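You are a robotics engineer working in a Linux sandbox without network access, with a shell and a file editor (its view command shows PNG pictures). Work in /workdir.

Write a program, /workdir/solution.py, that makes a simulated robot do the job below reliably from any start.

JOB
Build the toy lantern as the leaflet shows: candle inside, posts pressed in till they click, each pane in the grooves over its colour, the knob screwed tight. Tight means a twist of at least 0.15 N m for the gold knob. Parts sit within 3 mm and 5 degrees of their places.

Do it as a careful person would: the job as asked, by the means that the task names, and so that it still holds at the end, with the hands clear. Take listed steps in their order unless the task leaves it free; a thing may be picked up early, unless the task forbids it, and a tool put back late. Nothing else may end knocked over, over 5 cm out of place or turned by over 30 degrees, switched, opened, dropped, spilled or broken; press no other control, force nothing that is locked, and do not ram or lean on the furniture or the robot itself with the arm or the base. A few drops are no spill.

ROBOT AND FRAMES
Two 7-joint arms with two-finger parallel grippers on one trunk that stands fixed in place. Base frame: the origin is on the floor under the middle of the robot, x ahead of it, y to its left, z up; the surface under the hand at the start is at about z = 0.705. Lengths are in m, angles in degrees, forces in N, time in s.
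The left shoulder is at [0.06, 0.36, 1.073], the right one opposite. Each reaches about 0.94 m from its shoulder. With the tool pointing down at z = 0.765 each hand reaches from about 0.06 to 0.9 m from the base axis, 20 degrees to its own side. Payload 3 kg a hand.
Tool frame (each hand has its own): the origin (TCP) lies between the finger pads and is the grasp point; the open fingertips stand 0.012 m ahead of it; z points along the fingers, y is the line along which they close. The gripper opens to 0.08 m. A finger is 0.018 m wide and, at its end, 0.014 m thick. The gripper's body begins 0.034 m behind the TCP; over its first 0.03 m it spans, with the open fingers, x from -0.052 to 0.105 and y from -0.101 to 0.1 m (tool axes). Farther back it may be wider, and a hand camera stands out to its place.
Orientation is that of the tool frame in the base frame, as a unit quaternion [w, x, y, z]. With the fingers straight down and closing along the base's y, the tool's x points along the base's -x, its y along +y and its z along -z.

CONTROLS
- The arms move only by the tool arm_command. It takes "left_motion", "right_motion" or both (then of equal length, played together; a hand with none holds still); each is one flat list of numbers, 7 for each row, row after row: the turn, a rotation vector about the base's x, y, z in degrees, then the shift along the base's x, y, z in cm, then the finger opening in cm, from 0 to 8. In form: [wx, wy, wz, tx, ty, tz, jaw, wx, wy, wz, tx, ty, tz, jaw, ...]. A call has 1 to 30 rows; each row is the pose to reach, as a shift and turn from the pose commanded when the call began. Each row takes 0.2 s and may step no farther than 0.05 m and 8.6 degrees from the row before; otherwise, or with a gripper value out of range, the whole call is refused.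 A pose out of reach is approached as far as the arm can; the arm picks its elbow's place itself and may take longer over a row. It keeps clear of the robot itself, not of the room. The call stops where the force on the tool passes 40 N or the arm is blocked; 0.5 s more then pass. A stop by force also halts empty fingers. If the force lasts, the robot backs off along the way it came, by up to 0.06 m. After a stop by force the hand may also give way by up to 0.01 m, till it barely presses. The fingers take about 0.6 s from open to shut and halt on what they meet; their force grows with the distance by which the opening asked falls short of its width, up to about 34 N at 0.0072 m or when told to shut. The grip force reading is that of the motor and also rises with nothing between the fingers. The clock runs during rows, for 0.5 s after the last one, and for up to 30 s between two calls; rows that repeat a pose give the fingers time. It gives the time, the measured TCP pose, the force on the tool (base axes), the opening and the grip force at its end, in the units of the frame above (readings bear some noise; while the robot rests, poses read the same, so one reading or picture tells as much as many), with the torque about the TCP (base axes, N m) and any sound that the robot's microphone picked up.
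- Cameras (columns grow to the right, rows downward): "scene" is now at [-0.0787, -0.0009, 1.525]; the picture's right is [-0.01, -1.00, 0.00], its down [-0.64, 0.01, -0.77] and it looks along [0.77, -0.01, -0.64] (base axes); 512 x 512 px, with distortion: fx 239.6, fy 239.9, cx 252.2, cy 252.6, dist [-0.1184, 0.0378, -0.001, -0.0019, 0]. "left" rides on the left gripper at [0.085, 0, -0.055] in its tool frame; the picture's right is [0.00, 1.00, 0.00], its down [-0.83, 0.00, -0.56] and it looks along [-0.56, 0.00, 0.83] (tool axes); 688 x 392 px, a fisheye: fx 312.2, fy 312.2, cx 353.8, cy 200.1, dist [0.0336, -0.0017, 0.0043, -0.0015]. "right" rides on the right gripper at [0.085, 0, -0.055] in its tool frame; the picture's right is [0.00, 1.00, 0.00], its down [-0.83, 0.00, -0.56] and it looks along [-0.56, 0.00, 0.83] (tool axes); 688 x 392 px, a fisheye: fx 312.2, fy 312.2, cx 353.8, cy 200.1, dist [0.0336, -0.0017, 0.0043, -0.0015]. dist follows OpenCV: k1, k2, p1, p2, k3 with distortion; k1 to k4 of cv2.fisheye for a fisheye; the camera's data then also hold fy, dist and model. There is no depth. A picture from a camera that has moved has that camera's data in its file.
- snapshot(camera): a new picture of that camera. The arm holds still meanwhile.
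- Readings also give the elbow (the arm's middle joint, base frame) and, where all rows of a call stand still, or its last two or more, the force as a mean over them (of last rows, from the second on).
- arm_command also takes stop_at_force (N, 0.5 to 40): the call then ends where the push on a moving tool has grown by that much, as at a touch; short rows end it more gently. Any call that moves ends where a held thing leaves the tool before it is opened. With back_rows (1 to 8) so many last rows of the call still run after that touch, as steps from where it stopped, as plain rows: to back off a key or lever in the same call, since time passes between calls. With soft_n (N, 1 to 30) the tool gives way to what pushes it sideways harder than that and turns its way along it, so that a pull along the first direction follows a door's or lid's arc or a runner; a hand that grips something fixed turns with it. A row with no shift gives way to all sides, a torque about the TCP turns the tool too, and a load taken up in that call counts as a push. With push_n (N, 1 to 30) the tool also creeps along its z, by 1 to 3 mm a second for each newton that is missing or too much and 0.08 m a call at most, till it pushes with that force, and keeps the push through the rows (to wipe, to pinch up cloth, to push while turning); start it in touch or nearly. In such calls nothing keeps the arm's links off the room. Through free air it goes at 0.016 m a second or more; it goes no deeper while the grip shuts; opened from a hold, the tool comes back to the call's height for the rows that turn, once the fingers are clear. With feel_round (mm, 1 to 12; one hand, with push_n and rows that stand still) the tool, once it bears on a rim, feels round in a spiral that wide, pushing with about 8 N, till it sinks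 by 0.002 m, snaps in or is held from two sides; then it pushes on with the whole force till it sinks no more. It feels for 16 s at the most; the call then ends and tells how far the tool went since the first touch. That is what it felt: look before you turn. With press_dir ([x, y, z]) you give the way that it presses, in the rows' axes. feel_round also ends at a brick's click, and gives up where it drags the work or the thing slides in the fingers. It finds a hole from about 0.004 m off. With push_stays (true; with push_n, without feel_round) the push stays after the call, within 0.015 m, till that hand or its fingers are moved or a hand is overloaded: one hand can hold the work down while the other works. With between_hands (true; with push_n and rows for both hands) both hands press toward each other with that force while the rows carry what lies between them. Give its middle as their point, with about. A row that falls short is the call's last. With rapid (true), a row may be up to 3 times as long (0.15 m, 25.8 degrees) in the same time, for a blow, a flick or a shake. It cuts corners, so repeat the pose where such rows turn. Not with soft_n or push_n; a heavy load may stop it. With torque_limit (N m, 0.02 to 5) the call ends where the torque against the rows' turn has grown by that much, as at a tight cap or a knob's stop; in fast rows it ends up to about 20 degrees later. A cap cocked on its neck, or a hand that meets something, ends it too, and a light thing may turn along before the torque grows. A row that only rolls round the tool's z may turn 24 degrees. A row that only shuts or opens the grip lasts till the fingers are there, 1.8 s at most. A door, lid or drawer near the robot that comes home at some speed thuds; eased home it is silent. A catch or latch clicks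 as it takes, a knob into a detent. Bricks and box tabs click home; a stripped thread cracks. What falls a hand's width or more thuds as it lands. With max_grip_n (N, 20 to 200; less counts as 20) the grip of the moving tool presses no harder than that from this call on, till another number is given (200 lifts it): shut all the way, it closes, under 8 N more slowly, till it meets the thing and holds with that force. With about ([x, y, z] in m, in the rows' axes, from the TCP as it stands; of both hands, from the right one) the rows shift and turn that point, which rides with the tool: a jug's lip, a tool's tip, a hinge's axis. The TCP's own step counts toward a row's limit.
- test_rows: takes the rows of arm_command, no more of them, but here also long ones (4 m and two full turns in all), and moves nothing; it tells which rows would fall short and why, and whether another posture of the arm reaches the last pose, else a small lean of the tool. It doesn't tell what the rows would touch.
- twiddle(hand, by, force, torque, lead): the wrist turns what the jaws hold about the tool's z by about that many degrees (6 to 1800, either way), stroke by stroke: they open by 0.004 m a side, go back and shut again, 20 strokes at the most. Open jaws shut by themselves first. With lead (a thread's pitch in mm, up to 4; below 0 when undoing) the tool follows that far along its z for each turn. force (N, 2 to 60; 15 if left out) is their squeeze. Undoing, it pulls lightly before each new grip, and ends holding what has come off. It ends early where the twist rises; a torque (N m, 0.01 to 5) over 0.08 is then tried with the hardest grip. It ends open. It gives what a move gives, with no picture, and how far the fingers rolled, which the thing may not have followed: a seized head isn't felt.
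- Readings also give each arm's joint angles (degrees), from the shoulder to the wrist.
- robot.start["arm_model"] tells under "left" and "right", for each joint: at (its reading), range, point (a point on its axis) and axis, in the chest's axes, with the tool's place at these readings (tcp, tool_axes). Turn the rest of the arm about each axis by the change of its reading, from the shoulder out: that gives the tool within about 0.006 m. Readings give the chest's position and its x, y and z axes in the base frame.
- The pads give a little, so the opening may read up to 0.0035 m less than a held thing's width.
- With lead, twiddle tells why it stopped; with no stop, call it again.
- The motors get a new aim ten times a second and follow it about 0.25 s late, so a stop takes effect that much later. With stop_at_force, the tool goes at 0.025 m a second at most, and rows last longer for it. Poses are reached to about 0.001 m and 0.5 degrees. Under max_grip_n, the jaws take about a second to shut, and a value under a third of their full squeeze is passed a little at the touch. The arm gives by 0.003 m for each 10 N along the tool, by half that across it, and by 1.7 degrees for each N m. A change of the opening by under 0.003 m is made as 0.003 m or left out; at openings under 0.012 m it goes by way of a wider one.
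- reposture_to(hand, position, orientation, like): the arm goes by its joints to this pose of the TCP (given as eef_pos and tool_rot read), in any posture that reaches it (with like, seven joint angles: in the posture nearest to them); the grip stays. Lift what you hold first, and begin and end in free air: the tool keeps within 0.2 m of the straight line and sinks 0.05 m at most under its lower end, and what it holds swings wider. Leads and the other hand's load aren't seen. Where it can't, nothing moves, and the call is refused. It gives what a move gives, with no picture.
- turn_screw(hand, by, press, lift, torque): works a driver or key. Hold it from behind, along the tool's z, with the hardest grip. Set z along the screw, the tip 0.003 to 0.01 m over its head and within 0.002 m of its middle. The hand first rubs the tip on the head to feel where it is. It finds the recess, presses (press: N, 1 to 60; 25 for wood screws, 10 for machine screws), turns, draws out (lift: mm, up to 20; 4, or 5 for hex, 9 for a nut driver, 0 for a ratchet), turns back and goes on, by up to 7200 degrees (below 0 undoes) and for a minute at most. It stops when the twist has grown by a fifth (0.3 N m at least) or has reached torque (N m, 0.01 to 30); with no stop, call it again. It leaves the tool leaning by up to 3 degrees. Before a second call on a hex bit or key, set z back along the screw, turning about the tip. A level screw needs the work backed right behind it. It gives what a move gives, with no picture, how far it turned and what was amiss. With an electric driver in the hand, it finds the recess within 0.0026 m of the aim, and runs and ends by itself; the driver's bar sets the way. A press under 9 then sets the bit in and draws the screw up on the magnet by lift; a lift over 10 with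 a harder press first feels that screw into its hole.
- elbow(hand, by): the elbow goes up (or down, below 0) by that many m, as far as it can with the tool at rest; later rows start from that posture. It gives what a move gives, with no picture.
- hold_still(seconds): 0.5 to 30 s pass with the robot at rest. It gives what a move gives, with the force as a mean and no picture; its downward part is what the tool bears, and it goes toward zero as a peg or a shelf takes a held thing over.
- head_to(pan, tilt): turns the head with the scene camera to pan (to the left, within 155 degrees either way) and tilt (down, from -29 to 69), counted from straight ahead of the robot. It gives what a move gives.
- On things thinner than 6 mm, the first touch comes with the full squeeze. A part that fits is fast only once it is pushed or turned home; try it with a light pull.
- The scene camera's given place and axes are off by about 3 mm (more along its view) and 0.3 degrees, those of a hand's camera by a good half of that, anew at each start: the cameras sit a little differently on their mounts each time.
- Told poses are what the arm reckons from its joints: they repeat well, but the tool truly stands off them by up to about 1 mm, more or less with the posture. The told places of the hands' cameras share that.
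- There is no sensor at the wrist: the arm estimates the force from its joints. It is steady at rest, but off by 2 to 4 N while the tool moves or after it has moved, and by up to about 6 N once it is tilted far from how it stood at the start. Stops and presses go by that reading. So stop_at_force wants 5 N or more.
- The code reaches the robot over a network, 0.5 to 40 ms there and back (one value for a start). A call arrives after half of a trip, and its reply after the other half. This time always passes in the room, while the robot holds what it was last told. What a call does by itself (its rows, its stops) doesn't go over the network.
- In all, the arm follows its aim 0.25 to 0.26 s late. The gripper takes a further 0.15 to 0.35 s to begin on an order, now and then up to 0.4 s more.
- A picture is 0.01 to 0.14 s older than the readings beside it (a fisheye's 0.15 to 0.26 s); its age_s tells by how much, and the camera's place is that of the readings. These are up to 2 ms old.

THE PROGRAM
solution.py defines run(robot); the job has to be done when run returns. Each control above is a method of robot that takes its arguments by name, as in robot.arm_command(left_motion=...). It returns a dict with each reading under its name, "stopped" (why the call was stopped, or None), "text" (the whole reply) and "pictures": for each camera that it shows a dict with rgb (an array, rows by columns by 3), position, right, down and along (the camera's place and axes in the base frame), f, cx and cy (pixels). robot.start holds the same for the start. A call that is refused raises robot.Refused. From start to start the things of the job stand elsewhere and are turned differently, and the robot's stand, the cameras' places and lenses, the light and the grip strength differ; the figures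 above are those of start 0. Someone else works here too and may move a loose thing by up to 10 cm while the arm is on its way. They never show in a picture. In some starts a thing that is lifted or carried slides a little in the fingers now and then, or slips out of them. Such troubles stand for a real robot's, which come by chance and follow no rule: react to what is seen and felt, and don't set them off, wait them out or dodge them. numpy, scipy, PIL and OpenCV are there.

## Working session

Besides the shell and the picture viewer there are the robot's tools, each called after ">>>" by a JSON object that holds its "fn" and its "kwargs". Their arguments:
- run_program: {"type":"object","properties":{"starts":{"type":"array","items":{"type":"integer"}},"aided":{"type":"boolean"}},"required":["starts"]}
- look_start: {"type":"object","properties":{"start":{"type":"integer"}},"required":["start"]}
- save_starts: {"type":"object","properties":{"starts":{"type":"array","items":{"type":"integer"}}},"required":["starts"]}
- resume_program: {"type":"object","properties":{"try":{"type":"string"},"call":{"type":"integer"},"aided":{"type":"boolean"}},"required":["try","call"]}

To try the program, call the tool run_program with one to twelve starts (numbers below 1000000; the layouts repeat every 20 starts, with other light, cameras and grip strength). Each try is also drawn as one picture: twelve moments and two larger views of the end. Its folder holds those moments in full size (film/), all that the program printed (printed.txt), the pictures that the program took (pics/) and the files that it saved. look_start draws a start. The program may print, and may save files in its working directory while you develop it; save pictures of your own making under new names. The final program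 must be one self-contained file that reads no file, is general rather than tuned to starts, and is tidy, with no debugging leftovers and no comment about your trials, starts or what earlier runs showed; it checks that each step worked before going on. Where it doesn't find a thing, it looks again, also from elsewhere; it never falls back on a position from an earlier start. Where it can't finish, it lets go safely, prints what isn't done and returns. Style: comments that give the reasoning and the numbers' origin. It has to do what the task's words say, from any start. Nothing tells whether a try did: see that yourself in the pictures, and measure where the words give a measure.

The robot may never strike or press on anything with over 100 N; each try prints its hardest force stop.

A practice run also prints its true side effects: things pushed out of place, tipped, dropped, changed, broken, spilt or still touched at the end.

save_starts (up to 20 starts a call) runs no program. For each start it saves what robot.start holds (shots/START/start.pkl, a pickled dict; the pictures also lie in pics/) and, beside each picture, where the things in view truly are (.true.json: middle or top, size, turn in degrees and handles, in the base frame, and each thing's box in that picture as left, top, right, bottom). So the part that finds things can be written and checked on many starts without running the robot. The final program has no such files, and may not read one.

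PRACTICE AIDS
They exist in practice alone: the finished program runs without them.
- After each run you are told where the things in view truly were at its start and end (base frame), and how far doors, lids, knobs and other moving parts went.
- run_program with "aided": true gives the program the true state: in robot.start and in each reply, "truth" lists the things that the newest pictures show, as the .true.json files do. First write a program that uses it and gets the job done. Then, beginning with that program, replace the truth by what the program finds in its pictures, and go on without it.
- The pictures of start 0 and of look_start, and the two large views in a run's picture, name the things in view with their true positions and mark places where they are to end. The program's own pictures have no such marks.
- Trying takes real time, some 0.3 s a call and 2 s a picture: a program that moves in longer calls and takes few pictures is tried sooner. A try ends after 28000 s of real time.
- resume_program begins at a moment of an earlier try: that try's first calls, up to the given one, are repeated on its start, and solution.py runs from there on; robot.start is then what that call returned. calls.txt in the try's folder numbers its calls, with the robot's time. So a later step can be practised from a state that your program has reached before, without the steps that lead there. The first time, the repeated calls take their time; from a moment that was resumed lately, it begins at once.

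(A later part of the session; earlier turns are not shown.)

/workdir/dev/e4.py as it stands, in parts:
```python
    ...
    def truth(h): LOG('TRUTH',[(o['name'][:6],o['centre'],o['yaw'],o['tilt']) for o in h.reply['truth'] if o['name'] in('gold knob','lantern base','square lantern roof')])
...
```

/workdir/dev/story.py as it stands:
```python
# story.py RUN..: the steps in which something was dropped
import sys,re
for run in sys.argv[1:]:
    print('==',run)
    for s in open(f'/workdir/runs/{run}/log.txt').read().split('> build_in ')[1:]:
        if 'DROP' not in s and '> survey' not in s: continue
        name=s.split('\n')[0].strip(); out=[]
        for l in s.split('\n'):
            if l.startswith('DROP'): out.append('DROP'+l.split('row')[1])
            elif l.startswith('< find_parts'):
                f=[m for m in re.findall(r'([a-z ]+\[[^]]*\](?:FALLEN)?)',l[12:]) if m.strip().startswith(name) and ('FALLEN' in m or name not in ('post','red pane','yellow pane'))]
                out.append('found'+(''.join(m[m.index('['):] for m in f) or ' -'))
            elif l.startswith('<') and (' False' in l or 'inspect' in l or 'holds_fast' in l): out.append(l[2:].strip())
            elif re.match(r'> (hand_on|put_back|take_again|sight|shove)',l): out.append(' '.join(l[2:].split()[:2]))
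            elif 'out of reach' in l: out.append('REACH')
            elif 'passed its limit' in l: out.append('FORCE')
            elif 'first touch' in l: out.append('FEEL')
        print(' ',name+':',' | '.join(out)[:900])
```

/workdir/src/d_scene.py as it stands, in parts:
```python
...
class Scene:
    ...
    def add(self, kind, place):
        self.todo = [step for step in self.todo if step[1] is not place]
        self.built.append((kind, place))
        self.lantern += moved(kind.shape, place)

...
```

>>> {"fn": "run_program", "kwargs": {"starts": [240,243,246,249,252,257], "aided": true}}

```text
start 240: the program ran to its end; ended at 916 s after 502 calls; force stops 0; side effects: none; picture: runs/031_start240/film.png
truly, at the start (base frame, m): lantern base middle [0.659, 0.052, 0.72], turned 100.0 degrees; toy candle middle [0.543, 0.009, 0.729], turned -113.0 degrees; red picture pane middle [0.682, -0.16, 0.759], turned -90.0 degrees; yellow picture pane middle [0.622, -0.16, 0.759], turned -90.0 degrees; yellow picture pane middle [0.502, -0.16, 0.759], turned -90.0 degrees; red picture pane middle [0.562, -0.16, 0.759], turned -90.0 degrees; square lantern roof middle [0.534, -0.302, 0.758], turned -90.0 degrees; green lantern bead middle [0.579, 0.422, 0.718], turned 60.0 degrees; round lantern roof middle [0.655, -0.268, 0.724], turned 95.0 degrees; lantern post middle [0.65, 0.389, 0.774], turned -94.0 degrees; lantern post middle [0.646, 0.329, 0.774], turned -94.0 degrees; lantern post middle [0.642, 0.27, 0.774], turned -94.0 degrees; lantern post middle [0.638, 0.21, 0.774], turned -94.0 degrees; gold knob middle [0.508, 0.363, 0.721], turned 74.0 degrees; tray of lantern posts middle [0.584, 0.304, 0.715], turned -94.0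 degrees; tray of lantern panes middle [0.59, -0.24, 0.716], turned -90.0 degrees
truly, at the end (base frame, m): lantern base middle [0.664, 0.057, 0.72], turned 96.0 degrees; yellow picture pane middle [0.668, 0.016, 0.778], turned -174.0 degrees; red picture pane middle [0.622, 0.054, 0.778], turned -84.0 degrees; square lantern roof middle [0.658, 0.061, 0.886], turned -86.0 degrees; green lantern bead middle [0.659, 0.062, 0.887], turned 123.0 degrees; round lantern roof middle [0.659, 0.061, 0.909], turned 85.0 degrees; lantern post middle [0.618, 0.095, 0.777], turned 6.0 degrees; lantern post middle [0.626, 0.011, 0.777], turned 6.0 degrees; lantern post middle [0.71, 0.02, 0.777], turned 6.0 degrees; gold knob middle [0.658, 0.061, 0.934], turned 129.0 degrees; tray of lantern posts middle [0.584, 0.304, 0.715], turned -94.0 degrees; tray of lantern panes middle [0.59, -0.24, 0.716], turned -90.0 degrees; glockenspiel mallet middle [0.712, -0.52, 0.713], turned -90.0 degrees
truly, parts that move: left birch drawer slides from 0 (shut) to 304 (open) mm: 0 at the start, 0 to 0 on the way, 0 at the end; middle birch drawer slides from 0 (shut) to 304 (open) mm: 0 at the start, 0 to 0 on the way, 0 at the end; top grey drawer slides from 0 (shut) to 296 (open) mm: 0 at the start, 0 to 0 on the way, 0 at the end
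The lantern is built and its knob is tight.

start 243: the program ran to its end; ended at 1141 s after 490 calls; force stops 0; side effects: none; picture: runs/031_start243/film.png
truly, at the start (base frame, m): lantern base middle [0.503, 0.067, 0.72], turned -175.0 degrees; toy candle middle [0.489, 0.554, 0.729], turned 132.0 degrees; red picture pane middle [0.532, -0.16, 0.759], turned -90.0 degrees; yellow picture pane middle [0.472, -0.16, 0.759], turned -90.0 degrees; yellow picture pane middle [0.352, -0.16, 0.759], turned -90.0 degrees; red picture pane middle [0.412, -0.16, 0.759], turned -90.0 degrees; square lantern roof middle [0.384, -0.302, 0.758], turned -90.0 degrees; green lantern bead middle [0.318, 0.538, 0.713], turned 21.0 degrees; round lantern roof middle [0.52, -0.295, 0.724], turned -90.0 degrees; lantern post middle [0.505, 0.43, 0.774], turned -90.0 degrees; lantern post middle [0.505, 0.37, 0.774], turned -90.0 degrees; lantern post middle [0.505, 0.31, 0.774], turned -90.0 degrees; lantern post middle [0.505, 0.25, 0.774], turned -90.0 degrees; gold knob middle [0.286, 0.226, 0.716], turned 52.0 degrees; lantern leaflet middle [0.773, 0.245, 0.838], turned -95.0 degrees; tray of lantern posts middle [0.445, 0.34, 0.715], turned -90.0 degrees
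truly, at the end (base frame, m): lantern base middle [0.505, 0.067, 0.72], turned -175.0 degrees; toy candle middle [0.505, 0.068, 0.753], turned 167.0 degrees; red picture pane middle [0.532, -0.16, 0.759], turned -90.0 degrees; yellow picture pane middle [0.472, -0.16, 0.759], turned -90.0 degrees; yellow picture pane middle [0.352, -0.16, 0.759], turned -90.0 degrees; red picture pane middle [0.412, -0.16, 0.759], turned -90.0 degrees; square lantern roof middle [0.384, -0.302, 0.758], turned -90.0 degrees; green lantern bead middle [0.318, 0.538, 0.713], turned 21.0 degrees; round lantern roof middle [0.52, -0.295, 0.724], turned -90.0 degrees; lantern post middle [0.612, 0.082, 0.714], turned -5.0 degrees; lantern post middle [0.467, 0.022, 0.777], turned 5.0 degrees; lantern post middle [0.543, 0.113, 0.777], turned -85.0 degrees; lantern post middle [0.551, 0.029, 0.777], turned -85.0 degrees; gold knob middle [0.286, 0.226, 0.716], turned 52.0 degrees; tray of lantern posts middle [0.445, 0.34, 0.715], turned -90.0 degrees; glockenspiel mallet middle [0.562, -0.52, 0.713], turned -90.0 degrees
truly, parts that move: shape sorter lid turns from 0 (shut) to 115 (open) degrees: -0 at the start, -0 to -0 on the way, -0 at the end; left birch drawer slides from 0 (shut) to 304 (open) mm: 0 at the start, 0 to 0 on the way, 0 at the end; top grey drawer slides from 0 (shut) to 296 (open) mm: 0 at the start, 0 to 0 on the way, 0 at the end
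Not finished: no post could be found and picked up. Not built in: post, red pane, red pane, yellow pane, yellow pane, square roof, bead, round roof, knob.

start 246: the program ran to its end; ended at 1626 s after 676 calls; force stops 1, the hardest at 40 N; side effects: lantern pane1 on the floor; picture: runs/031_start246/film.png
truly, at the start (base frame, m): lantern base middle [0.638, 0.015, 0.72], turned 67.0 degrees; toy candle middle [0.482, 0.009, 0.729], turned -101.0 degrees; red picture pane middle [0.682, -0.16, 0.759], turned -90.0 degrees; yellow picture pane middle [0.622, -0.16, 0.759], turned -90.0 degrees; yellow picture pane middle [0.502, -0.16, 0.759], turned -90.0 degrees; red picture pane middle [0.562, -0.16, 0.759], turned -90.0 degrees; square lantern roof middle [0.534, -0.302, 0.758], turned -90.0 degrees; green lantern bead middle [0.475, 0.549, 0.713], turned 64.0 degrees; round lantern roof middle [0.67, -0.295, 0.724], turned -90.0 degrees; lantern post middle [0.658, 0.421, 0.774], turned -92.0 degrees; lantern post middle [0.656, 0.361, 0.774], turned -92.0 degrees; lantern post middle [0.654, 0.301, 0.774], turned -92.0 degrees; lantern post middle [0.652, 0.241, 0.774], turned -92.0 degrees; gold knob middle [0.596, 0.398, 0.721], turned -124.0 degrees; tray of lantern posts middle [0.595, 0.333, 0.715], turned -92.0 degrees; tray of lantern panes middle [0.59, -0.24, 0.716], turned -90.0 degrees
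truly, at the end (base frame, m): lantern base middle [0.636, 0.015, 0.72], turned 66.0 degrees; red picture pane middle [0.26, -0.079, 0.028], turned -107.0 degrees; yellow picture pane middle [0.654, 0.053, 0.778], turned 156.0 degrees; yellow picture pane middle [0.619, -0.023, 0.778], turned 156.0 degrees; red picture pane middle [0.598, 0.031, 0.778], turned -114.0 degrees; square lantern roof middle [0.534, -0.302, 0.758], turned -90.0 degrees; green lantern bead middle [0.475, 0.549, 0.713], turned 64.0 degrees; round lantern roof middle [0.67, -0.295, 0.724], turned -90.0 degrees; lantern post middle [0.581, -0.007, 0.777], turned 66.0 degrees; lantern post middle [0.658, -0.04, 0.777], turned -24.0 degrees; lantern post middle [0.692, 0.037, 0.777], turned -24.0 degrees; lantern post middle [0.615, 0.07, 0.777], turned -114.0 degrees; gold knob middle [0.595, 0.397, 0.721], turned -124.0 degrees; tray of lantern posts middle [0.594, 0.332, 0.715], turned -92.0 degrees; tray of lantern panes middle [0.591, -0.24, 0.716], turned -90.0 degrees; glockenspiel mallet middle [0.712, -0.52, 0.713], turned -90.0 degrees
truly, parts that move: left birch drawer slides from 0 (shut) to 304 (open) mm: 0 at the start, 0 to 0 on the way, 0 at the end; top grey drawer slides from 0 (shut) to 296 (open) mm: 0 at the start, 0 to 0 on the way, 0 at the end; middle birch drawer slides from 0 (shut) to 304 (open) mm: 0 at the start, 0 to 0 on the way, 0 at the end
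Not finished: no red pane could be found and picked up. Not built in: red pane, square roof, bead, round roof, knob.

start 249: the program ran to its end; ended at 613 s after 248 calls; force stops 3, the hardest at 66 N; side effects: none; picture: runs/031_start249/film.png
truly, at the start (base frame, m): lantern base middle [0.49, 0.024, 0.72], turned 158.0 degrees; toy candle middle [0.366, 0.077, 0.729], turned -43.0 degrees; red picture pane middle [0.581, -0.201, 0.759], turned -91.0 degrees; yellow picture pane middle [0.521, -0.2, 0.759], turned -91.0 degrees; yellow picture pane middle [0.401, -0.198, 0.759], turned -91.0 degrees; red picture pane middle [0.461, -0.199, 0.759], turned -91.0 degrees; square lantern roof middle [0.432, -0.341, 0.758], turned -91.0 degrees; green lantern bead middle [0.344, 0.188, 0.713], turned -86.0 degrees; round lantern roof middle [0.552, -0.388, 0.724], turned 0.0 degrees; lantern post middle [0.555, 0.38, 0.774], turned -90.0 degrees; lantern post middle [0.555, 0.32, 0.774], turned -90.0 degrees; lantern post middle [0.555, 0.26, 0.774], turned -90.0 degrees; lantern post middle [0.555, 0.2, 0.774], turned -90.0 degrees; gold knob middle [0.4, 0.261, 0.721], turned 132.0 degrees; blue cylinder block middle [0.708, -0.293, 0.724], turned -73.0 degrees; red cube block middle [0.73, -0.24, 0.721], turned -90.0 degrees
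truly, at the end (base frame, m): lantern base middle [0.49, 0.024, 0.72], turned 158.0 degrees; toy candle middle [0.377, 0.032, 0.722], turned 12.0 degrees; red picture pane middle [0.581, -0.201, 0.759], turned -91.0 degrees; yellow picture pane middle [0.521, -0.2, 0.759], turned -91.0 degrees; yellow picture pane middle [0.401, -0.198, 0.759], turned -91.0 degrees; red picture pane middle [0.461, -0.199, 0.759], turned -91.0 degrees; square lantern roof middle [0.432, -0.341, 0.758], turned -91.0 degrees; green lantern bead middle [0.344, 0.188, 0.713], turned -86.0 degrees; round lantern roof middle [0.552, -0.388, 0.724], turned 0.0 degrees; lantern post middle [0.555, 0.38, 0.774], turned -90.0 degrees; lantern post middle [0.555, 0.32, 0.774], turned -90.0 degrees; lantern post middle [0.555, 0.26, 0.774], turned -90.0 degrees; lantern post middle [0.555, 0.2, 0.774], turned -90.0 degrees; gold knob middle [0.4, 0.261, 0.721], turned 132.0 degrees; tray of lantern panes middle [0.489, -0.28, 0.716], turned -91.0 degrees; tray of lantern posts middle [0.495, 0.29, 0.715], turned -90.0 degrees
truly, parts that move: left birch drawer slides from 0 (shut) to 304 (open) mm: 0 at the start, 0 to 0 on the way, 0 at the end; shape sorter lid turns from 0 (shut) to 115 (open) degrees: -0 at the start, -0 to -0 on the way, -0 at the end
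Not finished: no candle could be found and picked up. Not built in: candle, post, post, post, post, red pane, red pane, yellow pane, yellow pane, square roof, bead, round roof, knob.

start 252: the program ran to its end; ended at 1013 s after 432 calls; force stops 0; side effects: none; picture: runs/031_start252/film.png
truly, at the start (base frame, m): lantern base middle [0.688, -0.02, 0.72], turned 163.0 degrees; toy candle middle [0.622, 0.165, 0.734], turned 21.0 degrees; red picture pane middle [0.732, -0.26, 0.759], turned -90.0 degrees; yellow picture pane middle [0.672, -0.26, 0.759], turned -90.0 degrees; yellow picture pane middle [0.552, -0.26, 0.759], turned -90.0 degrees; red picture pane middle [0.612, -0.26, 0.759], turned -90.0 degrees; square lantern roof middle [0.584, -0.402, 0.758], turned -90.0 degrees; green lantern bead middle [0.567, -0.049, 0.713], turned -143.0 degrees; round lantern roof middle [0.715, -0.406, 0.724], turned -153.0 degrees; lantern post middle [0.709, 0.319, 0.774], turned -94.0 degrees; lantern post middle [0.704, 0.259, 0.774], turned -94.0 degrees; lantern post middle [0.7, 0.2, 0.774], turned -94.0 degrees; lantern post middle [0.695, 0.14, 0.774], turned -94.0 degrees; gold knob middle [0.529, 0.231, 0.721], turned -100.0 degrees; tray of lantern panes middle [0.64, -0.34, 0.716], turned -90.0 degrees; tray of lantern posts middle [0.642, 0.234, 0.715], turned -94.0 degrees
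truly, at the end (base frame, m): lantern base middle [0.688, -0.02, 0.72], turned 163.0 degrees; toy candle middle [0.688, -0.02, 0.753], turned -11.0 degrees; red picture pane middle [0.732, -0.26, 0.759], turned -90.0 degrees; yellow picture pane middle [0.672, -0.26, 0.759], turned -90.0 degrees; yellow picture pane middle [0.552, -0.26, 0.759], turned -90.0 degrees; red picture pane middle [0.612, -0.26, 0.759], turned -90.0 degrees; square lantern roof middle [0.584, -0.402, 0.758], turned -90.0 degrees; green lantern bead middle [0.567, -0.049, 0.713], turned -143.0 degrees; round lantern roof middle [0.715, -0.406, 0.724], turned -153.0 degrees; lantern post middle [0.636, -0.048, 0.777], turned -17.0 degrees; lantern post middle [0.716, -0.072, 0.777], turned -17.0 degrees; lantern post middle [0.741, 0.008, 0.777], turned -17.0 degrees; lantern post middle [0.75, 0.175, 0.719], turned -7.0 degrees; gold knob middle [0.529, 0.231, 0.721], turned -100.0 degrees; tray of lantern panes middle [0.64, -0.34, 0.716], turned -90.0 degrees; tray of lantern posts middle [0.643, 0.234, 0.715], turned -94.0 degrees
truly, parts that move: left birch drawer slides from 0 (shut) to 304 (open) mm: 0 at the start, 0 to 0 on the way, 0 at the end
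Not finished: no post could be found and picked up. Not built in: post, red pane, red pane, yellow pane, yellow pane, square roof, bead, round roof, knob.

start 257: the program ran to its end; ended at 782 s after 270 calls; force stops 0; side effects: none; picture: runs/031_start257/film.png
truly, at the start (base frame, m): lantern base middle [0.606, -0.069, 0.72], turned 123.0 degrees; toy candle middle [0.528, 0.167, 0.734], turned 19.0 degrees; red picture pane middle [0.633, -0.253, 0.759], turned -93.0 degrees; yellow picture pane middle [0.573, -0.251, 0.759], turned -93.0 degrees; yellow picture pane middle [0.453, -0.245, 0.759], turned -93.0 degrees; red picture pane middle [0.513, -0.248, 0.759], turned -93.0 degrees; square lantern roof middle [0.479, -0.389, 0.758], turned -93.0 degrees; green lantern bead middle [0.43, 0.115, 0.718], turned 108.0 degrees; round lantern roof middle [0.623, -0.36, 0.724], turned -109.0 degrees; lantern post middle [0.608, 0.322, 0.774], turned -93.0 degrees; lantern post middle [0.605, 0.262, 0.774], turned -93.0 degrees; lantern post middle [0.602, 0.202, 0.774], turned -93.0 degrees; lantern post middle [0.598, 0.142, 0.774], turned -93.0 degrees; gold knob middle [0.43, 0.309, 0.721], turned -167.0 degrees; tray of lantern panes middle [0.538, -0.329, 0.716], turned -93.0 degrees; tray of lantern posts middle [0.543, 0.235, 0.715], turned -93.0 degrees
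truly, at the end (base frame, m): lantern base middle [0.606, -0.069, 0.72], turned 123.0 degrees; toy candle middle [0.551, 0.135, 0.728], turned 45.0 degrees; red picture pane middle [0.633, -0.253, 0.759], turned -93.0 degrees; yellow picture pane middle [0.573, -0.251, 0.759], turned -93.0 degrees; yellow picture pane middle [0.453, -0.245, 0.759], turned -93.0 degrees; red picture pane middle [0.513, -0.248, 0.759], turned -93.0 degrees; square lantern roof middle [0.479, -0.389, 0.758], turned -93.0 degrees; green lantern bead middle [0.43, 0.115, 0.718], turned 108.0 degrees; round lantern roof middle [0.623, -0.36, 0.724], turned -109.0 degrees; lantern post middle [0.608, 0.322, 0.774], turned -93.0 degrees; lantern post middle [0.605, 0.262, 0.774], turned -93.0 degrees; lantern post middle [0.602, 0.202, 0.774], turned -93.0 degrees; lantern post middle [0.598, 0.142, 0.774], turned -93.0 degrees; gold knob middle [0.43, 0.309, 0.721], turned -167.0 degrees; tray of lantern panes middle [0.538, -0.329, 0.716], turned -93.0 degrees; tray of lantern posts middle [0.543, 0.235, 0.715], turned -93.0 degrees
truly, parts that move: left birch drawer slides from 0 (shut) to 304 (open) mm: 0 at the start, 0 to 0 on the way, 0 at the end; shape sorter lid turns from 0 (shut) to 115 (open) degrees: -0 at the start, -0 to -0 on the way, -0 at the end
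Not finished: no candle could be found and picked up. Not built in: candle, post, post, post, post, red pane, red pane, yellow pane, yellow pane, square roof, bead, round roof, knob.
```

```bash
cd /workdir && python3 dev/story.py 031_start240 031_start243 031_start246 031_start249 031_start252 031_start257 | cut -c1-700; sed -n '/build_in square roof/,/build_in bead/p' runs/031_start240/log.txt | grep -v "w 80.0" | cut -c1-190 | tail -50
```

```text
== 031_start240
  post: sight left | DROP 4 of 4 | inspect | see_home False | found - | sight left | sight False | found - | sight left | hand_on left | inspect -0.9
  knob: sight left | DROP 7 of 6 | found - | sight left | inspect 1.4
== 031_start243
  candle: sight left | DROP 3 of 4 | found - | sight left | inspect 0.3
  post: sight left | DROP 5 of 4 | found[468.4 393.7 718.8 -2.4 0.1 -90.0]FALLEN | sight left | FEEL | inspect 0.1
  post: sight left | DROP 3 of 4 | found[467.8 393.4 719.5 -1.9 -0.1 -90.2]FALLEN[485.3 310.1 731.3 -2.4 -7.1 -89.5]FALLEN | sight left | inspect -0.1
  post: sight left | hand_on left | DROP 3 of 1 | inspect | see_home False | found[650.8 111.3 710.4 2.2 20.2 174.9]FALLEN | sight left | hand_on left | FEEL | inspect 0.1
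  post: sight right | sight left | sight left | sight right | REACH | sight right | grip False | found - | sight right | grip False | found - | sight left | found - | sight left | found - | sight left | found - | found - | found - | found -
== 031_start246
  post: sight left | DROP 3 of 4 | found[632.9 452.5 718.4 8.4 -0.1 -90.4]FALLEN | sight left | inspect -0.3
  post: sight left | found - | sight left | hand_on left | inspect 0.2
  red pane: sight right | DROP 4 of 4 | found[550.4 104.8 706.8 174.0 -45.4 165.4]FALLEN | sight right | inspect -1.0
  red pane: sight left | found - | sight left | found - | sight right | sight left | found - | sight left | found - | sight right | hand_on right | DROP 2 of 3 | found - | found - | found - | found - | found - | found - | found - | found - | found - | found - | found - | found - | found -
== 031_start249
  candle: sight left | DROP 5 of 4 | inspect | see_home False | found - | sight right | FORCE | found - | sight right | found - | sight right | found - | sight right | found - | sight right | found - | sight right | found - | sight right | REACH | sight right | REACH | REACH | sight left | REACH | REACH | REACH | REACH | sight left | REACH | REACH | REACH | REACH | sight right | REACH | REACH | sight left | REACH | REACH | REACH | FORCE | REACH | REACH
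== 031_start252
  candle: sight left | DROP 4 of 4 | found - | sight left | sight left | inspect 0.3
  post: sight left | DROP 2 of 4 | found - | sight left | found - | sight left | found - | sight left | REACH | sight left | sight False | found - | sight left | found - | sight left | sight False | found - | sight left | sight False | found - | sight left | sight False | found - | sight left | REACH | sight right | REACH | sight left | sight False | found - | sight left | sight False | found -
== 031_start257
  candle: sight left | DROP 4 of 4 | found - | found - | found - | found - | found - | found - | found - | found - | found - | found - | found - | found - | found -
> build_in square roof 
> fetch square roof 
> sight right square roof
    c299 t576 r [534.5 -303.0 881.8 0.0 0.0 35.2] F 0.0 0.8 1.7 Tz -0.02 w 25.9   
   refine square roof [85] [533.0 -303.0 710.0 0.0 0.0 0.0] d [-0.5 -0.5 -0.7 0.0 0.0 -0.1] 0.93
   fit sight [85] [533.0 -303.0 710.0 0.0 0.0 0.0] d [-0.0 0.0 0.0 0.0 0.0 -0.0] 0.93
    c301 t577 r [532.9 -302.9 882.1 -0.1 -0.2 -0.5] F -1.0 2.0 1.6 Tz 0.04 w 25.9   
    c302 t580 r [533.2 -302.9 833.9 0.3 -0.1 0.3] F -0.8 1.3 0.6 Tz 0.24 w 25.9   
   refine square roof [85, 86] [533.6 -303.0 709.1 0.0 0.0 -0.0] d [0.6 0.0 -0.9 0.0 0.0 -0.0] 0.93
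   fit sight [86] [533.7 -302.9 709.8 0.0 0.0 0.1] d [0.1 0.1 0.7 0.0 0.0 0.1] 0.94
< sight True 
> grip right square roof
    c304 t582 r [534.3 -303.9 828.4 -0.2 0.5 -0.1] F 0.0 0.6 1.5 Tz 0.21 w 25.9   
    c305 t584 r [533.8 -302.8 779.2 0.3 -0.1 -0.0] F -0.6 -0.1 2.3 Tz 0.07 w 25.9   
    c306 t586 r [533.7 -302.8 779.2 0.3 -0.1 -0.0] F -0.1 0.1 2.2 Tz 0.07 w 7.9   
< grip True 
    c307 t587 r [533.3 -303.1 803.4 0.3 -0.1 -0.0] F -0.3 1.4 -1.3 Tz 0.11 w 7.9   T[-1, 1, 20] tilt 0
> aim right 
    c308 t590 r [686.6 -104.5 942.7 -0.1 -0.1 9.8] F -0.3 -0.1 -1.5 Tz 0.03 w 7.9   T[1, 1, 21] tilt 0
   fit see_grip [87] [686.2 -104.2 943.3 -0.1 -0.1 9.8] d [0.1 -0.1 1.2 -0.1 -0.1 -0.0] 0.86
   fit see_grip [87] [686.2 -104.2 943.4 -0.1 -0.1 9.9] d [0.1 -0.1 1.3 -0.2 -0.1 0.0] 0.84
   fit see_lantern [87] [658.1 53.1 728.1 0.0 -0.1 -80.0] d [-0.4 -0.7 -0.9 0.1 0.0 0.1] 0.77
    c310 t593 r [659.1 52.8 936.7 0.2 0.0 10.1] F -0.3 1.4 -1.7 Tz 0.11 w 7.9   T[1, 1, 21] tilt 0
   fit see_grip [88] [657.8 52.9 936.8 -0.0 -0.1 10.1] d [-0.6 -0.0 0.3 -0.1 -0.1 -0.1] 0.85
   fit see_grip [88] [657.8 52.9 936.8 -0.0 -0.1 10.1] d [-0.6 -0.0 0.3 -0.1 -0.1 -0.1] 0.85
> enter right 
    c312 t595 r [658.7 53.1 906.9 0.2 0.0 10.2] F -0.7 0.2 -1.3 Tz 0.16 w 7.9   T[1, 1, 20] tilt 0
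    c313 t597 r [659.1 52.7 898.0 0.2 0.0 10.2] F -0.9 -0.2 0.4 Tz 0.14 w 7.9 row 7 (right hand): TOUCH  T[0, 1, 20] tilt 0
< enter True 
> press_home right 
< press_home True 
> let_go right
    c314 t598 r [659.1 52.7 898.0 0.2 0.0 10.2] F -1.0 -0.2 0.9 Tz 0.13 w 13.0   
    c315 t599 r [659.1 52.7 898.0 0.2 0.0 10.2] F -1.0 -0.1 0.8 Tz 0.13 w 25.9   
    c316 t602 r [658.8 53.3 947.3 0.2 0.0 10.2] F 0.3 0.5 -0.2 Tz -0.06 w 25.9   
> see_home right square roof  
> inspect right square roof 
   fit see_lantern [89] [658.9 52.7 728.8 0.0 -0.1 -79.9] d [0.5 0.7 -0.2 0.1 0.0 0.0] 0.79
   fit inspect [89] [658.6 52.7 828.9 -0.0 -0.0 -79.9] d [0.0 -0.3 0.1 -0.1 -0.0 0.0] 0.85
< inspect 0.1 
< see_home True 
> build_in bead 
```

```bash
cd /workdir && cat > dev/tr.py <<'EOF'
# tr.py RUN word [from to]: how the truth of things whose name holds this word changed
import json,sys,glob
d=glob.glob(f'/workdir/runs/{sys.argv[1]}*')[0]; lo,hi=(map(int,sys.argv[3:5]) if len(sys.argv)>3 else (-9,9999)); seen=set(); last={}
for l in open(d+'/truth.txt'):
    c,t=json.loads(l)
    for n,ce,y,tl in t:
        if ce and any(w in n for w in sys.argv[2].split(',')):
            k=(n,tuple(round(x/0.003) for x in ce),round((tl or 0)/4))
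            if k not in seen and lo<=c<=hi: print(c,n,[round(x*1000) for x in ce],'yaw',y,'tilt',tl)
            seen.add(k)
EOF
python3 dev/tr.py 031_start240 square 316 999; sed -n '/build_in knob/,$p' runs/031_start240/log.txt | grep -v "w 80.0" | cut -c1-170 | tail -n +48 | grep -v regrip | awk 'NR<30 || NR>75'
```

```text
433 square lantern roof [661, 52, 878] yaw -81.0 tilt 1
434 square lantern roof [662, 53, 878] yaw -82.0 tilt 0
492 square lantern roof [665, 55, 878] yaw -87.0 tilt 0
495 square lantern roof [664, 57, 878] yaw -86.0 tilt 0
496 square lantern roof [661, 61, 880] yaw -86.0 tilt 2
497 square lantern roof [658, 61, 886] yaw -86.0 tilt 0
   fit sight [111] [526.5 317.1 705.0 0.0 0.0 0.0] d [-0.0 0.0 -0.0 0.0 0.0 0.0] 0.90
    c404 t762 l [526.5 316.9 971.6 0.3 0.1 -30.1] F -1.0 0.9 -0.1 Tz -0.05 w 45.7   
    c405 t766 l [526.6 316.8 892.9 -0.1 -0.2 -30.3] F -0.9 -0.1 1.0 Tz 0.02 w 45.7   
    c406 t770 l [526.8 317.3 814.8 -0.1 -0.2 -30.3] F -0.8 0.0 0.3 Tz 0.11 w 45.7   
    c407 t773 l [526.2 317.2 754.7 0.1 0.3 -29.8] F 0.6 -0.2 0.8 Tz 0.09 w 45.7   
   refine knob [111, 112] [527.1 319.4 710.5 0.0 0.0 0.0] d [0.6 2.3 5.5 0.0 0.0 0.0] 0.72
   fit sight [112] [527.1 319.5 710.7 0.0 0.0 0.0] d [-0.0 0.1 0.2 0.0 0.0 0.0] 0.85
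    c409 t774 l [527.1 318.9 760.5 0.1 0.3 -29.8] F -0.3 -0.4 1.9 Tz -0.03 w 45.7   
    c410 t776 l [527.0 319.0 760.6 -0.0 -0.1 -30.3] F -0.1 0.2 0.8 Tz -0.03 w 45.7   
   refine knob [112, 113] [527.2 319.2 710.3 0.0 0.0 0.0] d [0.1 -0.2 -0.2 0.0 0.0 0.0] 0.82
   fit sight [113] [527.1 319.2 710.5 0.0 0.0 0.0] d [-0.1 -0.0 0.2 0.0 0.0 0.0] 0.87
< sight True 
> grip left knob
    c412 t776 l [525.7 319.5 754.9 -0.0 -0.1 -30.3] F -0.4 0.5 0.8 Tz -0.02 w 45.7   
    c413 t779 l [527.6 319.7 724.4 0.1 -0.1 -29.8] F -0.6 0.9 0.1 Tz 0.08 w 45.7   
    c414 t780 l [527.6 319.8 724.5 0.1 -0.1 -29.8] F -0.5 0.9 0.1 Tz 0.08 w 27.0   
< grip True 
    c415 t781 l [527.9 319.5 748.7 0.1 -0.1 -29.8] F -1.0 0.0 -0.1 Tz -0.11 w 27.0   T[1, 0, 3] tilt 0
> aim left 
    c416 t785 l [659.5 53.0 976.1 -0.2 -0.1 40.2] F 0.1 0.6 0.3 Tz 0.01 w 26.8   T[2, 0, 3] tilt 0
   fit see_grip [114] [659.8 53.3 976.5 -0.0 0.0 40.2] d [-0.2 -0.0 0.5 0.0 0.0 0.0] 0.97
   fit see_grip [114] [659.7 53.3 976.7 -0.0 0.0 40.2] d [-0.4 -0.0 0.7 0.0 0.0 0.0] 0.97
   fit see_lantern [114] [660.6 54.3 728.4 -0.0 -0.0 -80.1] d [-1.2 0.6 -0.6 0.0 -0.0 -0.0] 0.84
    c418 t787 l [661.0 53.9 970.4 0.4 -0.1 39.7] F 0.4 0.3 0.7 Tz 0.09 w 26.8   T[1, 0, 2] tilt 0
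   fit see_grip [115] [661.1 54.0 970.4 -0.0 0.0 39.7] d [-0.1 -0.0 0.1 0.0 0.0 0.0] 1.00
   fit see_grip [115] [661.1 54.0 970.4 -0.0 0.0 39.7] d [-0.1 -0.0 0.1 0.0 0.0 0.0] 0.97
   fit see_lantern [115] [660.7 54.0 728.7 -0.0 -0.0 -80.0] d [0.3 0.0 -0.3 0.0 -0.0 0.0] 0.88
> enter left 
    c420 t790 l [660.5 54.6 941.4 -0.1 -0.0 39.7] F -0.5 -0.2 -0.1 Tz -0.02 w 26.8   T[2, 1, 2] tilt 0
    c463 t858 l [660.8 53.5 931.4 0.1 0.3 70.0] F -0.2 -1.0 1.1 Tz -0.04 w 46.1   
    c464 t860 l [661.0 53.4 931.5 -0.0 0.3 70.0] F 0.5 -1.0 0.8 Tz -0.06 w 27.4   T[-1, 0, 2] tilt 0
    c465 t862 l [661.8 53.8 931.2 -0.4 -0.1 -90.3] F -2.1 -0.1 6.6 Tz -0.06 w 27.4   T[-1, 0, 3] tilt 0
    c466 t864 l [661.9 53.4 930.9 -0.1 0.0 139.5] F -0.4 0.2 6.1 Tz 0.0 w 27.4   T[0, 1, 3] tilt 0
    c467 t866 l [661.8 53.5 930.9 -0.1 0.0 139.4] F -0.7 -0.4 -0.7 Tz 0.03 w 45.4   
    c468 t866 l [660.5 53.5 933.4 -0.1 -0.1 139.9] F -1.6 -0.3 -0.6 Tz 0.02 w 45.4   
    c469 t868 l [660.1 53.1 932.8 -0.2 -0.1 -60.0] F 0.5 0.2 -0.9 Tz 0.04 w 45.4   
    c470 t870 l [660.5 53.3 933.5 0.1 0.1 70.3] F 0.1 0.6 -0.1 Tz 0.08 w 45.4   
    c471 t871 l [661.1 52.9 930.5 0.1 0.1 69.6] F -0.6 0.4 0.3 Tz 0.07 w 45.4   
    c472 t873 l [661.1 52.9 930.4 0.0 0.2 69.6] F -0.5 0.3 0.5 Tz 0.07 w 27.2   T[0, 0, 2] tilt 0
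    c473 t875 l [661.6 53.8 929.6 -0.4 -0.1 -90.4] F -0.2 3.0 5.6 Tz 0.07 w 27.2   T[-1, 0, 3] tilt 0
    c474 t877 l [662.1 53.2 928.9 -0.1 -0.2 139.8] F 1.1 -0.2 5.6 Tz 0.01 w 27.2   T[-1, 1, 2] tilt 0
    c475 t879 l [662.1 53.2 928.9 -0.2 -0.2 139.6] F 0.1 -1.1 0.6 Tz 0.0 w 45.2   
    c476 t879 l [660.3 53.5 932.3 0.4 0.4 140.1] F 0.4 0.2 0.4 Tz -0.04 w 45.2   
    c477 t881 l [660.0 53.5 932.7 -0.6 -0.3 -59.7] F -0.8 -0.2 -0.3 Tz 0.09 w 45.2   
    c478 t883 l [660.0 53.5 932.6 0.2 -0.4 70.4] F -0.1 0.4 -0.4 Tz -0.01 w 45.2   
    c479 t884 l [661.4 53.1 929.8 0.2 0.1 69.5] F -0.1 -0.5 0.5 Tz 0.12 w 45.2   
    c480 t886 l [661.3 53.2 929.7 0.2 0.1 69.5] F -0.2 -0.5 0.8 Tz 0.1 w 27.2   T[0, 0, 3] tilt 0
    c481 t888 l [661.6 53.4 929.3 -0.3 -0.4 -66.4] F -0.6 1.0 4.8 Tz 0.0 w 27.2   T[0, -1, 2] tilt 0
    c482 t889 l [661.9 53.3 929.3 -0.2 -0.3 -81.2] F -3.3 2.2 9.5 Tz 0.08 w 27.2   T[0, 0, 2] tilt 0
    c483 t890 l [662.0 52.9 929.1 -0.3 -0.6 -96.2] F -5.5 2.6 13.4 Tz -0.01 w 27.2   T[1, 0, 3] tilt 0
    c484 t891 l [662.6 54.3 928.8 -0.4 -0.7 -110.9] F -1.4 2.1 8.1 Tz 0.13 w 27.2   T[0, 0, 3] tilt 0
    c485 t892 l [662.8 54.0 927.8 -0.3 -0.2 -126.1] F -1.8 3.3 7.9 Tz 0.12 w 27.2   T[-1, 0, 1] tilt 0
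    c486 t893 l [662.0 53.3 923.8 -0.2 -0.2 -141.4] F -4.4 1.0 10.6 Tz 0.29 w 27.5   T[0, -1, -2] tilt 0
    c487 t895 l [662.2 53.6 923.8 0.0 -0.5 -142.5] F -3.3 1.9 13.9 Tz 0.37 w 27.5   T[1, 0, -2] tilt 0
    c488 t896 l [662.8 53.6 923.9 -0.1 -0.4 -145.3] F -3.9 4.9 13.2 Tz 0.11 w 27.5   T[1, 0, -3] tilt 0
    c489 t897 l [662.6 53.8 923.8 -0.3 -0.3 -146.8] F -2.8 4.8 14.2 Tz 0.24 w 27.4   T[2, 0, -2] tilt 0
    c490 t898 l [662.9 53.8 923.8 -0.1 -0.4 -148.8] F -2.6 5.5 14.4 Tz 0.29 w 27.4   T[2, 0, -3] tilt 0
    c491 t899 l [662.6 54.6 923.7 -0.2 -0.4 -150.8] F -0.4 4.9 13.7 Tz 0.32 w 27.2   T[1, 0, -2] tilt 0
    c492 t900 l [663.1 54.5 923.8 0.1 -0.2 -152.8] F -3.5 5.8 14.0 Tz 0.29 w 27.2   T[2, 0, -3] tilt 0
    c493 t902 l [662.9 54.8 923.7 -0.0 -0.4 -154.6] F -0.8 4.9 13.8 Tz 0.31 w 27.2   T[2, 1, -3] tilt 0
    c494 t903 l [662.3 54.3 923.7 -0.1 -0.4 -152.9] F -0.4 2.7 6.1 Tz -0.15 w 27.2   T[2, 0, -3] tilt 0
< screw True 
> let_go left
    c495 t905 l [662.5 54.4 924.0 -0.1 -0.2 -153.0] F 0.6 -1.8 0.2 Tz -0.02 w 31.9   
    c496 t906 l [663.0 53.7 925.3 0.1 -0.2 -152.9] F 1.1 -2.6 2.0 Tz -0.06 w 45.4   
    c497 t908 l [661.4 52.5 951.0 -0.4 -0.1 -152.2] F -1.1 -0.2 0.1 Tz 0.04 w 45.9   
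> see_home left knob  
> inspect left knob 
   fit see_lantern [116] [658.4 60.1 734.3 -0.1 -0.1 -85.4] d [-6.4 -1.2 5.3 0.0 -0.1 -5.4] 0.29
   fit inspect [116] [660.7 54.1 910.2 -0.0 -0.0 -80.0] d [0.0 0.1 -4.5 -0.0 -0.0 0.0] 0.10
   fit inspect [116] [660.4 54.4 923.1 -0.0 -0.0 -80.0] d [-0.3 -0.2 1.4 0.0 -0.0 -0.0] 0.07
    c499 t912 l [660.1 53.9 979.8 0.1 0.1 -75.2] F -0.8 0.3 0.0 Tz 0.04 w 45.9   
   fit see_lantern [117] [658.6 60.6 735.8 0.0 0.1 -85.6] d [-6.9 -0.9 6.8 -0.1 0.1 -5.6] 0.80
   fit inspect [117] [659.0 60.8 923.1 0.0 0.1 -85.6] d [-0.3 0.2 1.4 0.0 -0.0 0.0] 0.77
   fit inspect [117] [659.0 61.1 923.7 0.0 0.1 -85.6] d [-0.6 0.2 -5.1 -0.0 -0.0 0.0] 0.79
< inspect 1.4 
< see_home True 
> clear_away
    c501 t915 l [459.4 419.9 1020.4 -0.0 15.2 0.2] F -0.1 -0.7 -0.2 Tz -0.01 w 45.9   
    c502 t916 r [460.3 -420.1 1020.2 -0.0 14.9 0.1] F -0.7 0.2 0.3 Tz 0.15 w 79.7   
```

```bash
cd /workdir && python3 dev/tr.py 031_start243 post 100 999 | tail -12; awk '/build_in post/{n++} n==4' runs/031_start243/log.txt | grep -v "w 80.0\|fit sight\|survey\|find_lantern" | cut -c1-230 | head -90
```

```text
252 lantern post [550, 1, 980] yaw -20.0 tilt 0
259 lantern post [549, 2, 979] yaw -20.0 tilt 0
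263 lantern post [542, 114, 933] yaw -85.0 tilt 0
265 lantern post [543, 113, 820] yaw -85.0 tilt 0
267 lantern post [543, 114, 792] yaw -85.0 tilt 1
269 lantern post [543, 113, 787] yaw -85.0 tilt 0
270 lantern post [543, 113, 777] yaw -85.0 tilt 0
358 lantern post [640, 133, 714] yaw -6.0 tilt 90
384 lantern post [626, 108, 714] yaw -5.0 tilt 90
385 lantern post [625, 107, 714] yaw -5.0 tilt 90
416 lantern post [613, 83, 714] yaw -5.0 tilt 90
417 lantern post [612, 82, 714] yaw -5.0 tilt 90
> build_in post 
> fetch post 
> sight right post
    c275 t562 r [676.5 46.3 901.7 25.0 4.3 44.4] F 1.6 -0.8 1.4 Tz -0.17 w 28.1   
   refine post [83] [650.6 107.9 714.0 2.7 22.9 175.1] d [1.2 3.5 -3.4 -0.2 0.2 2.8] 0.87
    c277 t564 r [668.9 122.8 901.9 18.6 20.6 78.8] F 1.5 -2.4 -0.1 Tz -0.14 w 28.1   
    c278 t565 r [669.3 123.4 893.6 18.4 20.2 78.9] F -0.1 -1.1 0.7 Tz -0.23 w 28.1 row 4 (right hand): TOUCH  
> sight left post
    c279 t569 r [459.5 -420.8 1020.4 0.4 14.9 -0.5] F 0.5 -0.8 1.1 Tz -0.02 w 28.1   
    c280 t573 l [699.2 109.9 902.3 15.7 17.3 49.5] F -0.4 0.4 -0.8 Tz 0.03 w 28.1   
   refine post [84] [648.6 109.4 722.5 -4.0 5.3 174.6] d [5.3 6.9 1.4 4.8 -1.9 -18.2] 0.72
    c282 t575 l [655.5 151.9 902.9 -3.9 5.0 85.1] F 1.0 -1.1 -0.5 Tz 0.19 w 28.1   
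    c283 t579 l [655.8 153.0 823.6 -3.8 5.0 85.0] F -0.7 -0.7 1.5 Tz 0.1 w 28.1   
    c284 t580 l [655.9 152.6 805.6 -4.3 5.1 85.0] F 0.7 -0.3 1.3 Tz -0.05 w 28.1 row 6 (left hand): TOUCH  
> sight left post
    c285 t583 l [672.5 153.2 888.0 0.1 6.9 50.0] F -0.7 1.0 -0.5 Tz -0.12 w 28.1   
   refine post [85] [647.4 111.5 727.3 -8.5 -2.2 173.9] d [1.8 4.8 1.6 3.6 -1.8 -7.9] 0.95
    c287 t585 l [649.3 154.8 887.3 -8.5 -2.1 83.8] F 0.4 -1.4 0.2 Tz 0.02 w 28.1   
    c288 t588 l [649.8 154.5 817.6 -8.5 -2.0 83.4] F 0.1 0.0 1.2 Tz 0.02 w 28.1   
    c289 t591 l [650.0 154.7 768.1 -8.4 -2.8 83.4] F 1.6 -0.1 1.8 Tz -0.09 w 28.1 row 12 (left hand): TOUCH  
> sight right post
    c290 t596 l [460.6 418.6 1019.6 -0.1 15.2 -0.1] F 0.7 -0.8 -0.4 Tz -0.07 w 28.1   
    c291 t599 r [575.3 89.9 887.9 -19.1 13.0 47.8] F 2.2 -1.9 2.2 Tz 0.01 w 28.1   
   refine post [86] [643.3 109.1 723.9 -5.0 -4.8 173.1] d [3.9 -3.6 -2.4 -3.7 -1.0 -2.1] 1.00
    c293 t601 r [642.9 133.4 887.9 -20.2 -2.8 81.2] F 1.3 -0.8 -0.6 Tz 0.02 w 28.1   
    c294 t605 r [643.0 133.6 818.8 -20.0 -2.7 81.2] F 1.5 -0.5 -0.4 Tz -0.05 w 28.1  ['right hand out of reach, approached as far as the arm can: row 15 (row 15: the arm is stretched; short by 0.005 m and 0.0 degrees)'] 
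> sight right post
    c295 t606 l [460.4 464.4 1020.1 0.3 14.8 0.2] F 0.0 -0.5 0.0 Tz 0.01 w 28.1   
    c296 t609 r [615.7 144.8 888.7 -6.5 -1.1 47.7] F 1.1 -2.7 1.2 Tz -0.04 w 28.1   
   refine post [87] [645.8 110.6 719.2 -4.1 -3.0 173.3] d [-1.8 -4.8 2.2 -0.7 0.4 1.9] 0.97
    c298 t611 r [650.1 154.5 889.2 -4.3 -3.1 83.1] F 1.3 -0.8 1.6 Tz -0.06 w 28.1   
    c299 t614 r [648.9 154.1 814.6 -4.4 -3.1 83.1] F 1.1 -1.2 1.7 Tz -0.02 w 28.1   
    c300 t618 r [648.8 154.7 755.6 -3.9 -3.4 83.0] F 0.8 0.6 2.9 Tz 0.04 w 28.1   
   refine post [87, 88] [647.7 110.8 714.3 -0.5 -1.2 174.4] d [-1.5 -4.9 0.7 -3.4 1.1 2.1] 0.96
< sight True 
> grip right post
    c302 t619 r [651.6 154.6 750.7 -0.6 -1.2 84.2] F 0.6 0.4 3.7 Tz 0.01 w 28.1   
    c303 t620 r [652.6 154.2 748.1 -0.7 -1.4 84.0] F 0.6 -1.8 1.0 Tz -0.05 w 28.1 row 3 (right hand): TOUCH  
    c304 t620 r [652.6 154.9 748.6 -0.7 -0.8 84.5] F 0.9 -2.0 0.3 Tz -0.07 w 28.1   
    c305 t621 r [651.8 154.6 754.8 -0.7 -0.8 84.5] F 1.8 -1.7 0.4 Tz -0.05 w 28.1   
< grip False 
    c306 t626 r [420.0 39.9 1020.2 0.0 15.1 -0.1] F 0.8 -2.6 1.8 Tz -0.2 w 79.9   
    c308 t628 r [619.9 39.6 1020.0 0.0 15.1 -0.1] F 0.0 -0.6 1.0 Tz -0.1 w 79.9   
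    c310 t631 r [620.8 -259.7 1020.3 0.0 15.1 -0.1] F 1.1 -2.0 3.1 Tz -0.13 w 79.9   
    c312 t633 r [420.5 -260.5 1020.6 -0.0 15.1 0.2] F 0.7 -0.4 1.0 Tz -0.07 w 79.9   
    c314 t634 r [460.4 -419.9 1019.9 0.1 15.2 0.0] F 1.0 -1.1 0.4 Tz -0.06 w 79.9   
    c315 t639 l [419.5 -39.1 1020.0 0.0 15.2 0.0] F 0.0 0.1 0.0 Tz 0.07 w 79.9   
    c317 t641 l [619.6 -39.6 1019.8 0.2 14.8 -0.1] F -0.2 1.1 0.3 Tz 0.01 w 79.9   
    c319 t644 l [619.8 259.0 1020.6 0.0 14.8 -0.2] F 1.4 -0.2 -0.5 Tz 0.06 w 79.9   
    c321 t646 l [419.5 259.7 1020.3 -0.1 15.3 -0.3] F 0.5 -0.1 0.3 Tz -0.08 w 79.9   
> find_parts 
< find_parts True post[647.8 111.4 714.0 -0.8 -1.4 174.0]FALLEN red pane[529.8 -160.0 709.9 0.0 1.8 90.0] yellow pane[350.3 -159.5 709.9 -0.0 1.5 90.2] yellow pane[472.9 -160.3 710.0 0.0 -0.1 90.3] red pane[411.2 -159.9 710.2 -0.0
> sight right post
    c323 t678 l [459.1 462.6 1020.3 -0.0 15.3 0.4] F 0.5 0.2 -0.2 Tz 0.01 w 79.9   
    c324 t683 r [633.0 144.2 882.6 -1.3 -0.8 48.9] F 2.2 -0.6 1.2 Tz -0.02 w 28.4   
   refine post [97] [648.6 111.4 711.8 -0.3 -1.6 174.4] d [-0.7 -2.2 0.2 -0.5 0.4 -0.1] 0.97
    c326 t684 r [653.2 155.0 883.0 -0.7 -1.4 84.3] F 1.9 -0.5 1.0 Tz -0.09 w 28.4   
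    c327 t688 r [653.1 155.3 806.3 -0.2 -1.4 84.6] F 1.7 -1.3 0.1 Tz -0.01 w 28.4   
    c328 t692 r [651.3 155.2 747.7 -0.4 -1.8 84.2] F 1.3 -2.2 -0.1 Tz 0.03 w 28.4   
   refine post [97, 98] [647.8 110.7 714.0 -0.3 -1.2 174.4] d [0.7 2.3 -0.8 0.0 -0.0 0.3] 0.97
< sight True 
> grip right post
    c330 t693 r [652.2 154.7 743.1 0.0 -1.4 84.7] F 0.7 -2.2 1.4 Tz -0.07 w 28.4   
    c331 t694 r [652.6 154.6 741.0 -0.3 -1.5 84.5] F 2.4 -1.2 1.2 Tz -0.16 w 28.4 row 3 (right hand): TOUCH  
    c332 t694 r [651.8 154.8 741.9 -0.2 -1.4 84.5] F 2.5 -1.5 0.2 Tz -0.12 w 28.4   
    c333 t695 r [651.6 154.4 746.8 -0.2 -1.4 84.5] F 2.7 -1.9 -0.9 Tz -0.07 w 28.4   
< grip False 
    c334 t700 r [520.3 -40.1 1020.3 0.2 15.1 0.0] F 1.9 -1.4 1.9 Tz -0.14 w 79.9   
    c336 t702 r [720.4 -40.2 1020.3 0.1 15.1 0.0] F 1.1 0.2 0.3 Tz -0.13 w 79.9   
    c338 t705 r [720.7 -340.1 1020.1 0.1 15.1 0.0] F 1.6 -1.6 1.5 Tz -0.09 w 79.9   
    c340 t707 r [520.6 -339.9 1020.1 -0.3 14.9 -0.0] F 1.8 -1.6 1.9 Tz 0.03 w 79.9   
    c342 t708 r [460.6 -420.2 1019.6 0.2 14.9 -0.3] F 3.7 -0.9 3.1 Tz -0.1 w 79.9   
    c343 t712 l [520.4 40.9 1020.8 -0.0 14.8 0.1] F -0.3 0.3 0.4 Tz 0.11 w 79.9   
    c345 t715 l [719.1 39.9 1019.3 -0.0 15.2 0.1] F 0.4 -0.9 0.1 Tz 0.05 w 79.9   
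    c347 t718 l [719.9 339.2 1020.1 0.1 15.2 -0.5] F -0.2 -0.3 0.8 Tz 0.03 w 79.9   
    c349 t720 l [519.5 339.2 1019.8 -0.2 14.9 0.1] F 0.0 -1.1 -0.9 Tz 0.02 w 79.9   
> find_parts 
< find_parts False post[648.0 111.2 714.2 -0.5 -0.4 174.3]FALLEN red pane[531.7 -159.6 710.0 -0.0 0.4 90.1] red pane[408.9 -161.3 710.1 0.0 2.5 89.8] yellow pane[475.1 -161.0 710.0 0.0 -1.5 90.4] yellow pane[347.9 -158.7 714.5 4.3
> drag_clear post
> sight left post
    c351 t753 l [652.8 160.4 881.3 0.1 -0.2 -65.3] F 0.2 0.7 1.2 Tz 0.01 w 0.0   
   refine post [107] [648.5 111.5 712.8 0.8 0.5 174.4] d [-0.4 -1.4 0.4 -1.2 0.1 1.0] 0.97
    c353 t755 l [653.3 160.6 881.6 -0.1 0.0 -29.8] F 1.3 0.9 0.6 Tz -0.1 w 0.0   
    c354 t758 l [652.9 160.7 808.1 -0.2 0.1 -30.0] F 0.9 -0.5 3.1 Tz 0.01 w 0.0   
    c355 t762 l [653.6 161.6 750.0 0.4 0.1 -30.0] F 0.3 -0.2 1.0 Tz 0.01 w 0.0   
   refine post [107, 108] [648.5 111.5 713.3 -0.0 0.3 174.3] d [0.0 0.5 -0.1 0.7 -0.1 -0.4] 0.95
< sight True 
    c357 t765 l [653.7 161.1 735.5 -0.1 0.0 -30.0] F 1.2 -0.7 0.6 Tz 0.15 w 0.0 row 10 (left hand): TOUCH  
    c358 t767 l [637.1 131.7 735.2 -0.0 -0.1 -30.0] F 1.4 4.5 7.5 Tz 0.02 w 0.0   
    c359 t768 l [635.5 130.5 747.6 -0.1 -0.1 -30.0] F 0.2 0.6 -1.4 Tz 0.1 w 0.0   
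```

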